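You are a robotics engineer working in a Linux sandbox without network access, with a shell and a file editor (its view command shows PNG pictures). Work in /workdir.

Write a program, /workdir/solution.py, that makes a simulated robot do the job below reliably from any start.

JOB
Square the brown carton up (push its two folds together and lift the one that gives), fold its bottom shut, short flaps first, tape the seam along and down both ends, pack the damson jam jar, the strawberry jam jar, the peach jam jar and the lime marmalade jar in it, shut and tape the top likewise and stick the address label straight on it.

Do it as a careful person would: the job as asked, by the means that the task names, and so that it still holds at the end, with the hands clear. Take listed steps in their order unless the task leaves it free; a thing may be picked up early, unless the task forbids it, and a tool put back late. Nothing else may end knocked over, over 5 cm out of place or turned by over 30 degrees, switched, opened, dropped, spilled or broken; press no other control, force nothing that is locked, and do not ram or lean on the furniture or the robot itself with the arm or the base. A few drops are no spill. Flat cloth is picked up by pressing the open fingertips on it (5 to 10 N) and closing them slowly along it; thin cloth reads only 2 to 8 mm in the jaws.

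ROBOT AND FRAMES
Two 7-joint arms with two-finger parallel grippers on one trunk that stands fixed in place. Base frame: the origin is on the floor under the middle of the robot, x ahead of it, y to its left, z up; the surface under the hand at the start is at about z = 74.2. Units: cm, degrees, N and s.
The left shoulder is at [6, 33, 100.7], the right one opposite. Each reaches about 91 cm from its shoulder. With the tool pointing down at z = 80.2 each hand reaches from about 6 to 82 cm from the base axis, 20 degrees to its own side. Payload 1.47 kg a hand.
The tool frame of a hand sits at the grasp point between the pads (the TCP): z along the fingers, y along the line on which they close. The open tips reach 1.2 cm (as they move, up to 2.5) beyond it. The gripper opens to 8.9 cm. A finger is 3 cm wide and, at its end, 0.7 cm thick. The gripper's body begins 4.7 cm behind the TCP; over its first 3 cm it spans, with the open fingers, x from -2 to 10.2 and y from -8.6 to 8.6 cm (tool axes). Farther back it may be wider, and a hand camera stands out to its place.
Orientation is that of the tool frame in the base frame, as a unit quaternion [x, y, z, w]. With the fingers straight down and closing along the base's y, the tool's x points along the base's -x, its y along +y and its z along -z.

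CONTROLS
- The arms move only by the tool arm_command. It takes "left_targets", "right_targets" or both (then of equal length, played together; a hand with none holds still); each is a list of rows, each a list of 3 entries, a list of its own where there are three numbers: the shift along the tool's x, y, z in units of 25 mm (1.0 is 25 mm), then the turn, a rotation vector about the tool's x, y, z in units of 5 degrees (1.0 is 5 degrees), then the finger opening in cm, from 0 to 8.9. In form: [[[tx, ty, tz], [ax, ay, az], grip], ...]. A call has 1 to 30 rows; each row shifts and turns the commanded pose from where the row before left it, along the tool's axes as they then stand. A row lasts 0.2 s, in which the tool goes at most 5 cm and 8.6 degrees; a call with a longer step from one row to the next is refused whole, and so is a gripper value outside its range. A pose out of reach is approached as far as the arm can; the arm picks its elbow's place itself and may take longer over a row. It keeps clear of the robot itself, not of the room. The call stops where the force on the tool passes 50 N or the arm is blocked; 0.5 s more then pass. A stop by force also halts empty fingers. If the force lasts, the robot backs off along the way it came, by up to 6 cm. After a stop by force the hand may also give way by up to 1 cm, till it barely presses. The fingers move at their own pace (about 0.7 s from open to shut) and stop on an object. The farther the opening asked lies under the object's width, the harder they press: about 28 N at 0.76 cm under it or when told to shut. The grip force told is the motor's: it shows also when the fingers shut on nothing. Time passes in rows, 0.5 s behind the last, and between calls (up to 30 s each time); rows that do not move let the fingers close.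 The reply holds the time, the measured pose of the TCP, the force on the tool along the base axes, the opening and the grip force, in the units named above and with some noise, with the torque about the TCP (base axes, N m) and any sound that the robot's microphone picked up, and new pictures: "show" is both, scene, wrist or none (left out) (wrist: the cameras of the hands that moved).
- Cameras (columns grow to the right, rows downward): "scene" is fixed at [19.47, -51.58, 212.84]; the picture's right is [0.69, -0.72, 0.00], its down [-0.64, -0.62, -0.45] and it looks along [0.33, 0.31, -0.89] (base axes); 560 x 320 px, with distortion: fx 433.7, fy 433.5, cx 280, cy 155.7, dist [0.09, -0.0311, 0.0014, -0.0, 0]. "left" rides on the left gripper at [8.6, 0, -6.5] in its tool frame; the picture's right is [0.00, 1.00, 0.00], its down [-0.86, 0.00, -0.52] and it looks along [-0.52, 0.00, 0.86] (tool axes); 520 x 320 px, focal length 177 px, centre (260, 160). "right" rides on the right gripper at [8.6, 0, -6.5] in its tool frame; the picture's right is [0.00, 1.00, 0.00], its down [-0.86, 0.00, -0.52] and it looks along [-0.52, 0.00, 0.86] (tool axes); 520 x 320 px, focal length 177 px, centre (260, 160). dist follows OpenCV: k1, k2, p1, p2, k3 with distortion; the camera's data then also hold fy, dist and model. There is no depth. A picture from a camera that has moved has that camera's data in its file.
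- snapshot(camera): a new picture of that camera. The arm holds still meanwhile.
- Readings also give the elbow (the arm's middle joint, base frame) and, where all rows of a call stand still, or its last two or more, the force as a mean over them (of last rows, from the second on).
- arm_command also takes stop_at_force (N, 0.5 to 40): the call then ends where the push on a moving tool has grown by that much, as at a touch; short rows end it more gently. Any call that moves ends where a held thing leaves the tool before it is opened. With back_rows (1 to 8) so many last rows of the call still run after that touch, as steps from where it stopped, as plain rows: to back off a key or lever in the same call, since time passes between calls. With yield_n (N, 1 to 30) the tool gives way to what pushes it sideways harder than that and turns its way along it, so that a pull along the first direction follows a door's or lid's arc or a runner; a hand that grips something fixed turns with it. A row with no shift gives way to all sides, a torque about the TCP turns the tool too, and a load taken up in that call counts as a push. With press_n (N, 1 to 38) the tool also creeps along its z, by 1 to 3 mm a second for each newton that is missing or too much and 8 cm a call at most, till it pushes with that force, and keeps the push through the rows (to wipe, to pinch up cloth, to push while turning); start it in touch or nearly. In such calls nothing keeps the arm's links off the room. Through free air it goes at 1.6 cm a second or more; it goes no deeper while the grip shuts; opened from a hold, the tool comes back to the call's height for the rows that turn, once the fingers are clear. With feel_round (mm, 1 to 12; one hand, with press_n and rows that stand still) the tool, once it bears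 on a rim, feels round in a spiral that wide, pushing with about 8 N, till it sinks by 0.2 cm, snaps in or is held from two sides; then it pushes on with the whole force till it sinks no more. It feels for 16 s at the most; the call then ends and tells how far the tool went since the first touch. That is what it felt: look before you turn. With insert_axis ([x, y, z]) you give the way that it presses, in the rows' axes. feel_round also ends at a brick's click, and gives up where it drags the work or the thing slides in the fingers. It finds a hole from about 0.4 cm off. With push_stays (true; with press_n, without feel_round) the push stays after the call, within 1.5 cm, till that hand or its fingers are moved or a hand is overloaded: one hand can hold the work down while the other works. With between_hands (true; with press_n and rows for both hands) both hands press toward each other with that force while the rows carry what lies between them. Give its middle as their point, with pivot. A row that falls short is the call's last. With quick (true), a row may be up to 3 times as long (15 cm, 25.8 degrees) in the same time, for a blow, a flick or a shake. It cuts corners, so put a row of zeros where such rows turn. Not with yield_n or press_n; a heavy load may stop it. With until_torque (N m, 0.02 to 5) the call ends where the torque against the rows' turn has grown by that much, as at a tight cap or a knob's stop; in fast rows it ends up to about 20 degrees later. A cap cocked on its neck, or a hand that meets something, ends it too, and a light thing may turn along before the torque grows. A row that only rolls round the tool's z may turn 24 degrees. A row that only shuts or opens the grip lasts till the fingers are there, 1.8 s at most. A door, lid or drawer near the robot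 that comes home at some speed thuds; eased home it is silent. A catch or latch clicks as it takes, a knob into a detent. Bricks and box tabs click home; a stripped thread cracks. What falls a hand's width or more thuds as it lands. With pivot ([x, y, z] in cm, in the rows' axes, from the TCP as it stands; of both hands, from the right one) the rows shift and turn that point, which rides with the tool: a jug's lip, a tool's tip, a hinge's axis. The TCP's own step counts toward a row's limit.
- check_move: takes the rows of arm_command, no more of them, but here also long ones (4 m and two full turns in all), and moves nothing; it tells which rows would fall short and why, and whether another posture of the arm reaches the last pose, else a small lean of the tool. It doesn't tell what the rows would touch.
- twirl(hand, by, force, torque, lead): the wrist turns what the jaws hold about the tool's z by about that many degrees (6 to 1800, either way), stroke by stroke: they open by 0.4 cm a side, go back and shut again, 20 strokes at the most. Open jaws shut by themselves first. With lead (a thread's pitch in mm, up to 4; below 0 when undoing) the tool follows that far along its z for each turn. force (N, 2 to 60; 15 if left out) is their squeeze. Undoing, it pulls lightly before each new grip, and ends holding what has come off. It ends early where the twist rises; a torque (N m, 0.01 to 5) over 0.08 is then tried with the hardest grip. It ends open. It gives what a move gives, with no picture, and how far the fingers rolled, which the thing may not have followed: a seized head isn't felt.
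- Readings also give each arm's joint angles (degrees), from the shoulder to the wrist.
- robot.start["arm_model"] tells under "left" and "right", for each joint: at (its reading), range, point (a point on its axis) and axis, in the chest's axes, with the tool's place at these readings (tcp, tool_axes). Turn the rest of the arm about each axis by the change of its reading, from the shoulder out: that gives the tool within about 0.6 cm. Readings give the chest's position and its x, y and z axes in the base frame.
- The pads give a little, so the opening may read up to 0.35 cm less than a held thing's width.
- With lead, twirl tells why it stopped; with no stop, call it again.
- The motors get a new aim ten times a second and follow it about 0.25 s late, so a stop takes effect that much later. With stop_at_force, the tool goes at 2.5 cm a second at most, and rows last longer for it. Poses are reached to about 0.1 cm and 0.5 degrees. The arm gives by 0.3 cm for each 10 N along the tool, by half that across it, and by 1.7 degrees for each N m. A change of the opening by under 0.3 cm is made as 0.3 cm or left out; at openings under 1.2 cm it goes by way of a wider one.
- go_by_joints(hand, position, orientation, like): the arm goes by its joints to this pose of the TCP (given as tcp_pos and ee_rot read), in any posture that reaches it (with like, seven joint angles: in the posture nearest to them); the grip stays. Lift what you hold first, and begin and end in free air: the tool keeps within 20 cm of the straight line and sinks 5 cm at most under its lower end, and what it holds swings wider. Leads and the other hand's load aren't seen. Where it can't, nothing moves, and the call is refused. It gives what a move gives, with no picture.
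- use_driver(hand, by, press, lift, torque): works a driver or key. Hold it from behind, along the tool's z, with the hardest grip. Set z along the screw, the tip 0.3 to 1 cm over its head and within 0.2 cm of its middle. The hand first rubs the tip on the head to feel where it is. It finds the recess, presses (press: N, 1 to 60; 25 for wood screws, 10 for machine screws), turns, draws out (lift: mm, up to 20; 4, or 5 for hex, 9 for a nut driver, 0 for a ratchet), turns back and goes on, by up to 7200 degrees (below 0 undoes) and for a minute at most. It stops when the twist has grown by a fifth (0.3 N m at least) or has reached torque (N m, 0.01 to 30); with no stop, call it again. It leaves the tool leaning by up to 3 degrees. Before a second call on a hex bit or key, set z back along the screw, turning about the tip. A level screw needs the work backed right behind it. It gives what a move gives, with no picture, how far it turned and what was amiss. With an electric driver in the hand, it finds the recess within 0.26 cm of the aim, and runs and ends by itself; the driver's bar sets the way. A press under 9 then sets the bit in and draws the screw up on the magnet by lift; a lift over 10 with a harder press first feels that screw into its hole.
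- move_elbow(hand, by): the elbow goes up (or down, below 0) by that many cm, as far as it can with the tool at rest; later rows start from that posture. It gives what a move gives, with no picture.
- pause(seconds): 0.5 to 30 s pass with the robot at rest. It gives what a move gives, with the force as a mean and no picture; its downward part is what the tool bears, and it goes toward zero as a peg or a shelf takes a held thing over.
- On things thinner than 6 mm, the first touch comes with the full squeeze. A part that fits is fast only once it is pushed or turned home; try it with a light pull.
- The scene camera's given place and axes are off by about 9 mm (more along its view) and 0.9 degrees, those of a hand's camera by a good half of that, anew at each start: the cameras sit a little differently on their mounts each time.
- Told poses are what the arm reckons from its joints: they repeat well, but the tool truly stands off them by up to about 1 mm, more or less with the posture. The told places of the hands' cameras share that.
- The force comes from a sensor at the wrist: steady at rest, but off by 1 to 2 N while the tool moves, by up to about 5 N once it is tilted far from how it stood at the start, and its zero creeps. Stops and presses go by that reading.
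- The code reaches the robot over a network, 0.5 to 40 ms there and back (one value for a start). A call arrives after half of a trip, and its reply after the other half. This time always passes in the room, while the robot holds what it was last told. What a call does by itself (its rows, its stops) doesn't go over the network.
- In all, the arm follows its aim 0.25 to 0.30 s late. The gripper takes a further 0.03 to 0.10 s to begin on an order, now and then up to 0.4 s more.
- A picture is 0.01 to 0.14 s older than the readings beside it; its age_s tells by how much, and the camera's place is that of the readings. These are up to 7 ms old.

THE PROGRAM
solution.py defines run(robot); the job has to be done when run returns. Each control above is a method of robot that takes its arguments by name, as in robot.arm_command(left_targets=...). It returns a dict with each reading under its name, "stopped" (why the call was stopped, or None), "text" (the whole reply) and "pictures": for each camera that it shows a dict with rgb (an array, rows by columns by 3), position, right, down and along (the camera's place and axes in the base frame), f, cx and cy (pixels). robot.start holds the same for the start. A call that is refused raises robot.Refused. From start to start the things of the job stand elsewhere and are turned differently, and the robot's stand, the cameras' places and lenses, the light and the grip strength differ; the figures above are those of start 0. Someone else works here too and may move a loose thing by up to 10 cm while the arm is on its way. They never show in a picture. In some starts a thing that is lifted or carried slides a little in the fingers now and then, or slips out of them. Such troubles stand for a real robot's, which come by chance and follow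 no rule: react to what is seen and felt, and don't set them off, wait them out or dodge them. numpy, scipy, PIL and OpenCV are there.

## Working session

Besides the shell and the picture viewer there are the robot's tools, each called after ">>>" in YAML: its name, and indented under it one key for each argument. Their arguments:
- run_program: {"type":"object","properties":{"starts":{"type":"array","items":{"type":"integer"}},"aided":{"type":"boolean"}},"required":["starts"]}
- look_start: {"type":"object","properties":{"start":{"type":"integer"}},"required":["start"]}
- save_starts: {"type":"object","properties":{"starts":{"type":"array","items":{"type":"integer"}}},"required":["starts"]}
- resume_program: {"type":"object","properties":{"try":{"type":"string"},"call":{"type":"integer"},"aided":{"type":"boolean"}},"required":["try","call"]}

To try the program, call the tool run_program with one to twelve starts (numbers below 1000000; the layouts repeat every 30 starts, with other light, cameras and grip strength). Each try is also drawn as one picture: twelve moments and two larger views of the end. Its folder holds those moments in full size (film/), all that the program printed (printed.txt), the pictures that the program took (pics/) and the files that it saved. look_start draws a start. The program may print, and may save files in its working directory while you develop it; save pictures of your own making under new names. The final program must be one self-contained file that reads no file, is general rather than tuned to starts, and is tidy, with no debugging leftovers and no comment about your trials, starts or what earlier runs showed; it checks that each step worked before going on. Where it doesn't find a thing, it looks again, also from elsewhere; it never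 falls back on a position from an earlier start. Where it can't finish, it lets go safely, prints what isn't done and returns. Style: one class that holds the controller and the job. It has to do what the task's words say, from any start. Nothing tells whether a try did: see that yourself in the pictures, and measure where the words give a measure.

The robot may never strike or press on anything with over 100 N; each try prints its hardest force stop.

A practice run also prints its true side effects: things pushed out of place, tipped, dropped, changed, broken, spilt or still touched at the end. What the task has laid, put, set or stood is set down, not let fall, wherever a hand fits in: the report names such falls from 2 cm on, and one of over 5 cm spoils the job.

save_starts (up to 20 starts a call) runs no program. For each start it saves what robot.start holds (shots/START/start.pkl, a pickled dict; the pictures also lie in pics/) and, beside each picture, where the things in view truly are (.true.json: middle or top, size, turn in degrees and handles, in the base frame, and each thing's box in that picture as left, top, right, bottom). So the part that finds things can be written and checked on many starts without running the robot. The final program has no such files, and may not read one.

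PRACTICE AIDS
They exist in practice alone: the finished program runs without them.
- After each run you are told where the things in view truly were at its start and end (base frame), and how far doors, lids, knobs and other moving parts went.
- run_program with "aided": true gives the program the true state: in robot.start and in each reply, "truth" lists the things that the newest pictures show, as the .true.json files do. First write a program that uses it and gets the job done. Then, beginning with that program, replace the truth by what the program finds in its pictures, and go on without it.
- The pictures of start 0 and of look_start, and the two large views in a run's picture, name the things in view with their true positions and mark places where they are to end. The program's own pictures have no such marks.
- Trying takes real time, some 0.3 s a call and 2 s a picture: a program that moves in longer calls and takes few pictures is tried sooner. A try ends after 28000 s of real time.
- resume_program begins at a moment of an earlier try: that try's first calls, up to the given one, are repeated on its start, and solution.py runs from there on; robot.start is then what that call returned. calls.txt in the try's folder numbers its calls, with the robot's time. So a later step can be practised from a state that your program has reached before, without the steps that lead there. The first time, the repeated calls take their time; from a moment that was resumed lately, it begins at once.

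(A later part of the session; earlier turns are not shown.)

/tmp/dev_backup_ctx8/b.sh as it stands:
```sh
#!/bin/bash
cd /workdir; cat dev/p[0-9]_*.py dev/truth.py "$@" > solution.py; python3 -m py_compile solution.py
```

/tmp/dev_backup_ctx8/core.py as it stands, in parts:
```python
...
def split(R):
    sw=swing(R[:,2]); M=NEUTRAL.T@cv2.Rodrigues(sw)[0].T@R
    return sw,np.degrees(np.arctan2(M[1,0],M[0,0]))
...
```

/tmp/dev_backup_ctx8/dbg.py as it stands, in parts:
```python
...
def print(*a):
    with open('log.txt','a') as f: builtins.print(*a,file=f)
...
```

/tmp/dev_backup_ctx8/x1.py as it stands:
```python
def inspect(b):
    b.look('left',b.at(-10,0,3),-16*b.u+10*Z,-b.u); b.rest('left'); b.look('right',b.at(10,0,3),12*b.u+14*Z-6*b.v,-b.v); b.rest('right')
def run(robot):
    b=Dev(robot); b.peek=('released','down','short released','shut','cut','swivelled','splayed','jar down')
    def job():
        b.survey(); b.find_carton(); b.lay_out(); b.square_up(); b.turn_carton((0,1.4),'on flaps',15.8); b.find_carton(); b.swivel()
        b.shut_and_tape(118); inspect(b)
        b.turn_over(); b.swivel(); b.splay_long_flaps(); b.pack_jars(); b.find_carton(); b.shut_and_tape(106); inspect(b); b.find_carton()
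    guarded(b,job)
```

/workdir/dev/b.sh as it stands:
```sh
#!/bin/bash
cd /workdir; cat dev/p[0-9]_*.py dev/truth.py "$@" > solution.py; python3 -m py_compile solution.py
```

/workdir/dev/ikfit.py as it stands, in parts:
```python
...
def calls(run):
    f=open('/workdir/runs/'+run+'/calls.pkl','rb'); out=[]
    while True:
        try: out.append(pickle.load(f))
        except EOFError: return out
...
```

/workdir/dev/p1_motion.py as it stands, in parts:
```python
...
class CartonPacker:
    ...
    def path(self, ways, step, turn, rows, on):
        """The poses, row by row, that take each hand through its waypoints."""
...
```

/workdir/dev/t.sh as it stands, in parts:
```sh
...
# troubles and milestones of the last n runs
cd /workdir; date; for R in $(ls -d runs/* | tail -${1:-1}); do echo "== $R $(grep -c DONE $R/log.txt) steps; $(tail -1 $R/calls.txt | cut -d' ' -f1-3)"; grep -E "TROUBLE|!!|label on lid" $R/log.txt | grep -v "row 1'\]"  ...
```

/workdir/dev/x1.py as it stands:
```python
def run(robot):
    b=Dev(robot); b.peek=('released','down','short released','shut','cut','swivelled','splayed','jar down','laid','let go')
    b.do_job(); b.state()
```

View /workdir/v/b.png

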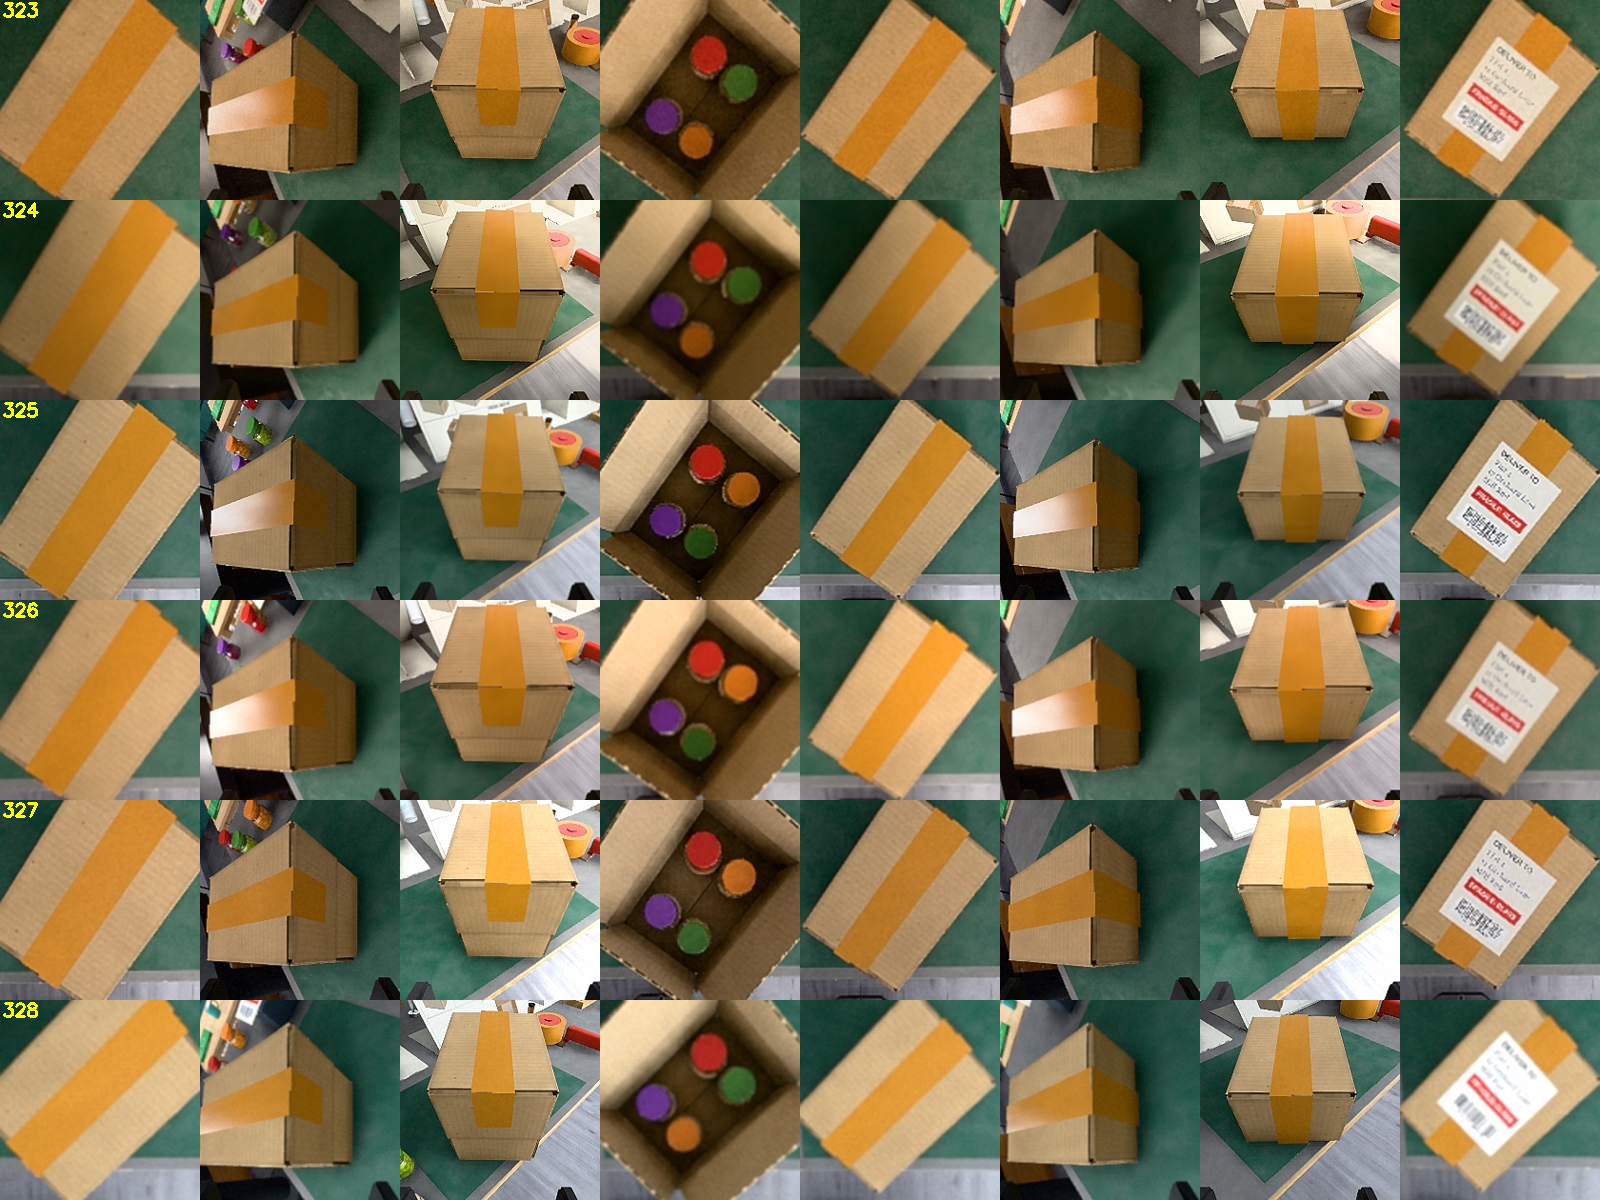

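View /workdir/v/a.png

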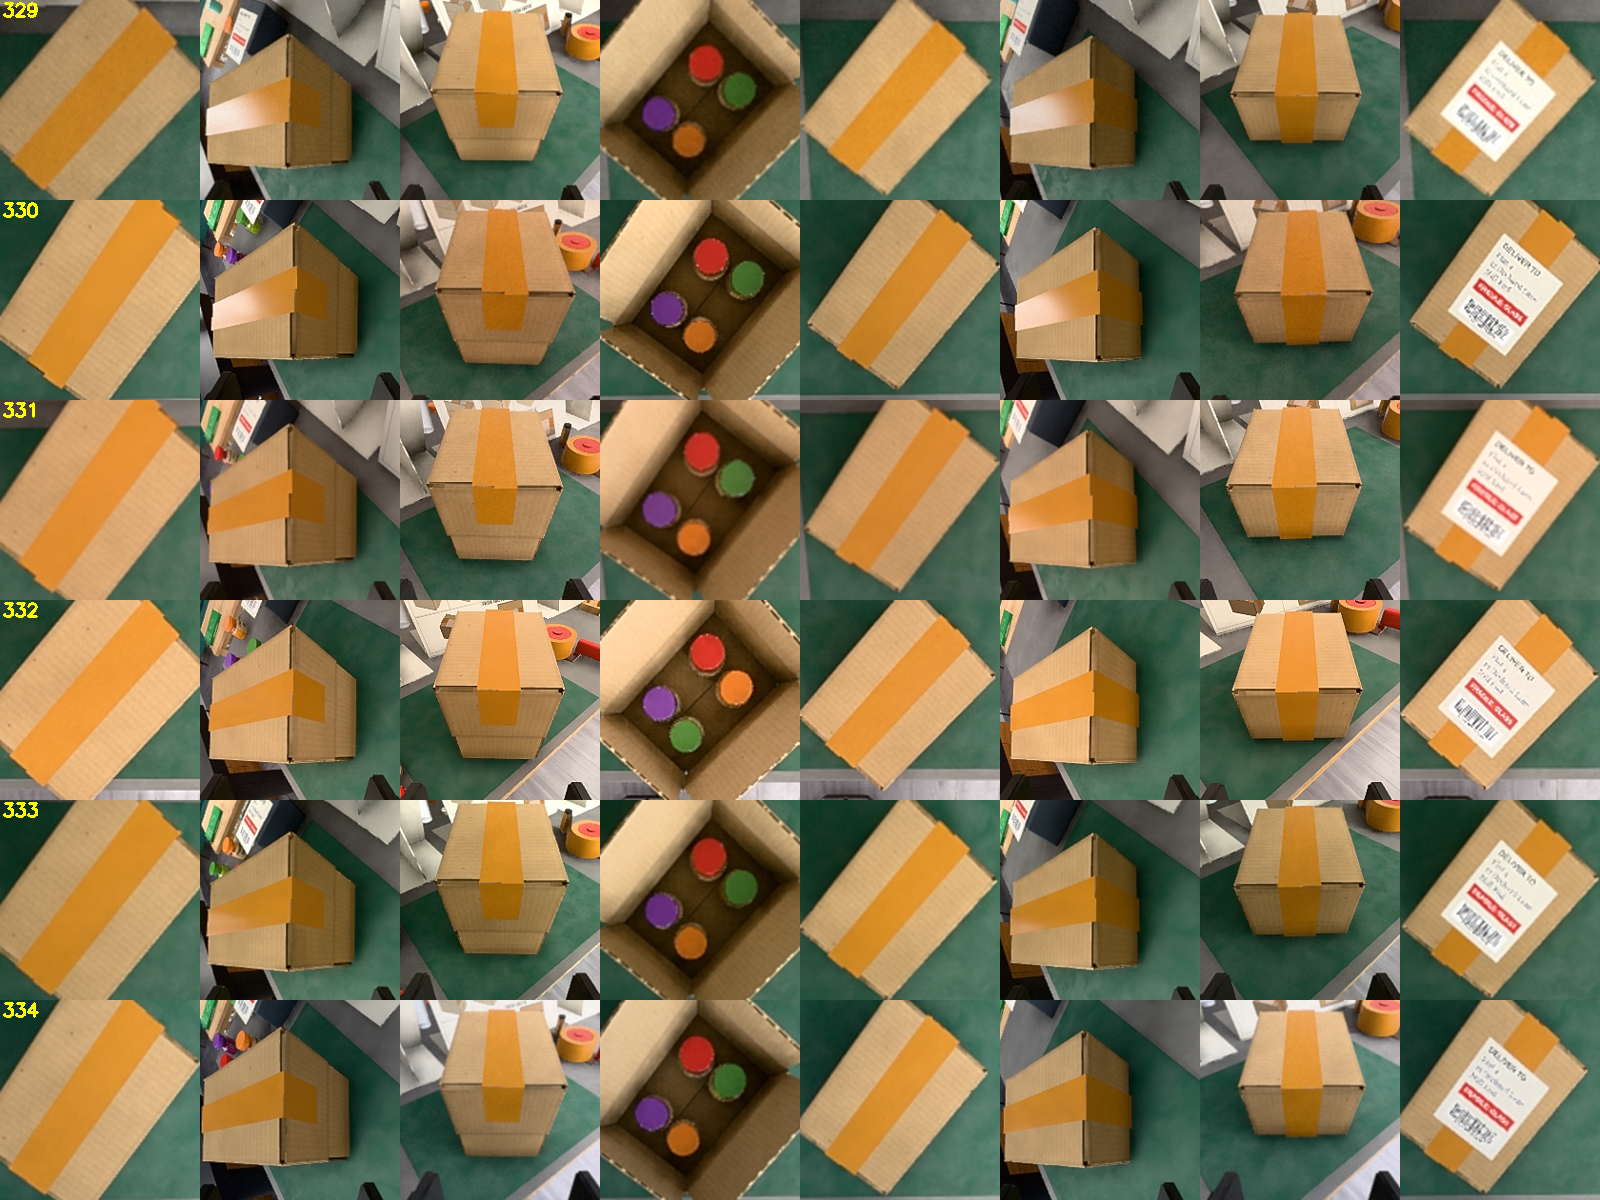

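```bash
cd /workdir; ls runs/112_start323; head -3 runs/112_start323/calls.txt | cut -c1-200; awk '{$1="";$2="";$3=""; print}' runs/112_start32[3-9]/calls.txt runs/112_start33*/calls.txt | sed -E 's/[-0-9.]+//g' | cut -c1-110 | sort | uniq -c | sort -rn | head -20; cat dev/last.py; ls runs/097_start321/pics | grep png | sed -n '50,80p' | tr '\n' ' '
```

```text
calls.txt
film
film.png
pics
printed.txt
solution.py
1 1.1 s arm_command
2 4.6 s go_by_joints
3 5.6 s arm_command
   5534    arm_command
    765    go_by_joints
    691    snapshot
     48    pause
import sys,glob,cv2,numpy as np
R,a,b=sys.argv[1],int(sys.argv[2]),int(sys.argv[3]); F=sorted(glob.glob('/workdir/runs/'+R+'/pics/*.png'))[a:b or None]
ims=[]
for f in F:
    i=cv2.imread(f); cv2.putText(i,f.split('/')[-1][:-4],(5,22),0,0.8,(0,255,255),2); ims.append(cv2.resize(i,(390,240),interpolation=cv2.INTER_AREA))
while len(ims)%4: ims.append(ims[0]*0)
cv2.imwrite('/workdir/v/a.png',np.vstack([np.hstack(ims[k:k+4]) for k in range(0,len(ims),4)]))
472_right.png 
```

```bash
cd /workdir; python3 - <<'E'
import glob,os
for R in sorted(glob.glob('runs/112*')):
    pics={int(os.path.basename(f)[:3]):os.path.basename(f)[4] for f in glob.glob(R+'/pics/*.png') if 'scene' not in f}
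    L=[l.split() for l in open(R+'/calls.txt')]
    s='';n=0
    for l in L:
        c=l[3]
        if c=='arm_command': n+=1; continue
        if c=='snapshot': s+=(str(n) if n>3 else '.'*n)+pics.get(int(l[0]),'?').upper(); n=0
        elif c=='pause': s+=(str(n) if n>3 else '')+'p'; n=0
    print(R[-3:],s)
E
python3 dev/last.py 097_start321 38 50; ls runs/097_start321/pics/*.png | sed -n '39,50p' | xargs -n1 basename | tr '\n' ' '
```

```text
323 ...???..??..??...?5R5?5?13p..?14?6?p...?..?22?..?..?4?..?65?.?.?..?..?22?12?13?6?4p5?.?...?10?..?10?..?10?.?8R.?..?..?12?10?p...?..L22?..?..?4?..?65?.?.?..?..?7?45?
324 ..???..??..??...?5R13p..?14?6?p...?..R22?..?..?4?..?61?.?.?..?..?19?12?13?6?4p5?.?..?12?10?..?10?.?12?10R.R12?10?p...?..?22?..?..?4?..?63?.?.?..?..?7?39?
325 ...???..??..??...?5?13p..?14?6?p...?..?21L..?..?4?..?66?.?.?..?..?26?12?13?6?4p5?.R...?...?10?.?12?10?.R12?10?.?12R10?p...?..?21?..?..?4?..?71?.?.?..?..?7?37R
326 ...???..??..??...?5R14p..?14?6?p...?..?22?..?..?4?..?62?.?.?..?..?21?12?13?6?4p5?.?...?10?.R12?10?.R12?10?..?10?p...?..?22?..?..?4R..?64?.?.?..?..?7?35R
327 ...???..??..??...?5?14p..?14?6?p...?..?22?..?..?4?..?60?.?.?..?..?25R12?13?6?4p5?.R..?12R9?.?...?10?..?10?.?12?10?.?12?10?p...?..?21?..?..?4?..?70?.?.?..?..?7?38R
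328 ...???..??..??...?.?5?5?13p..?14?6?p...?..?24?..?..?4?8?.?..R..?4R..?64?.?.?..?..?22?12?13?6?4p5?.?..?8?.?..?10?..?9?.R...?10?.?11R10?.?10?6Rp...?..?23?..?..?4?..?70?.?.?..?..?7?37R
329 ..???..??..??...?5R5?5?5?13p..?14?6?p...?..?23?..?..?4?..?63?.?.?..?..?22?12?13?6?4p5?.R...?10?.R10?.?10?.?..?12?10?.?10?6?p...?..?22?..?..?4?..?66?.?.?..?..?7?36?
330 ...???..??..??...?5R5?13p..?14?6?p...?..?22?..?..?4?..?63?.?.?..?..?22?12?13?6?4p5?.R...?10?.?10?.?12?10?.?13?10?p...?..?22R..?..?4R..?7?.?..?..?4?..?64?.?.?..?..?7?38?
331 ...???..??..??...?5R13p..?14?6?p...?..R22?..?..?4?..?62?.?.?..?..?22R12?13?6?4p5?.?...?10?..?10?.?10?.R10?6?p...?..?22?..?..?4?..?64?.?.?..?..?7?38L
332 ...???..??..??...?5R13p..?14?6?p...?..?21L..?..?4?..?64?.?.?..?..?22?12?13?6?4p5?.R...?10?.R10?.?8?.?..?11?10?.L10Rp...L..?23?..?..?4?..?65?.?.?..?..?7?42?
333 ...???..??..??...?.?5?13p..?14?6?p...?..?22?..?..?4?..?65?.?.?..?..?20?12?13?6?4p5?.R...?10?.R10?.?12R10?..R10?p...?..?23?..?..?4?..?66?.?.?..?..?7?39?
334 ..???..??..??...?.?5R13p..?14?6?p...?..?22?..?..?4?..?61?.?.?..?..?26?12?13?6?4p5?.?...?8?.?...?10?..?10?.?12R10?.?12R11?p...?..?22?..?..?4R..?63?.?.?..?..?7?35?
382_left.png 397_right.png 410_right.png 413_left.png 427_right.png 429_left.png 433_right.png 445_right.png 447_left.png 451_right.png 464_right.png 472_right.png 
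```

View /workdir/v/a.png

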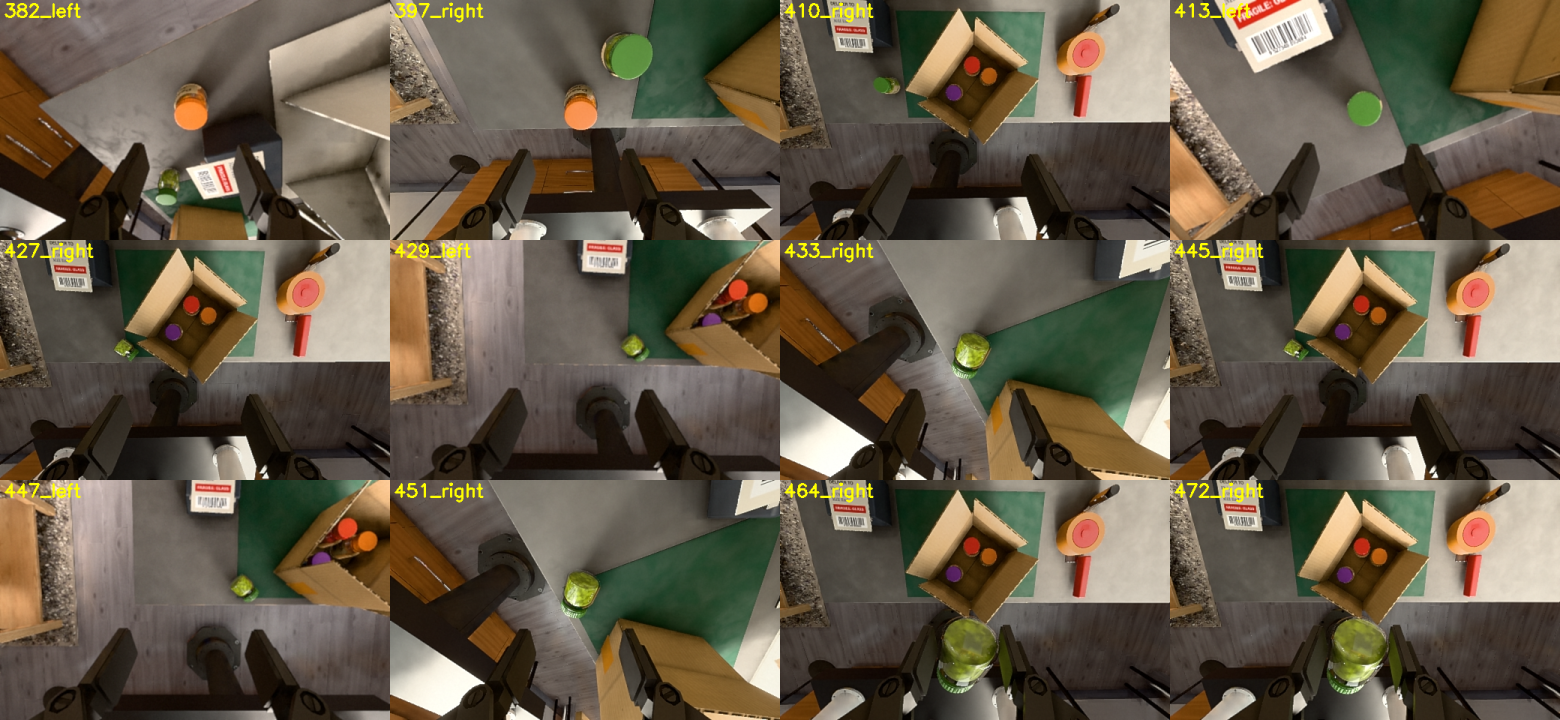

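```bash
cd /workdir; dev/b.sh dev/x1.py
```

```text
(no output)
```

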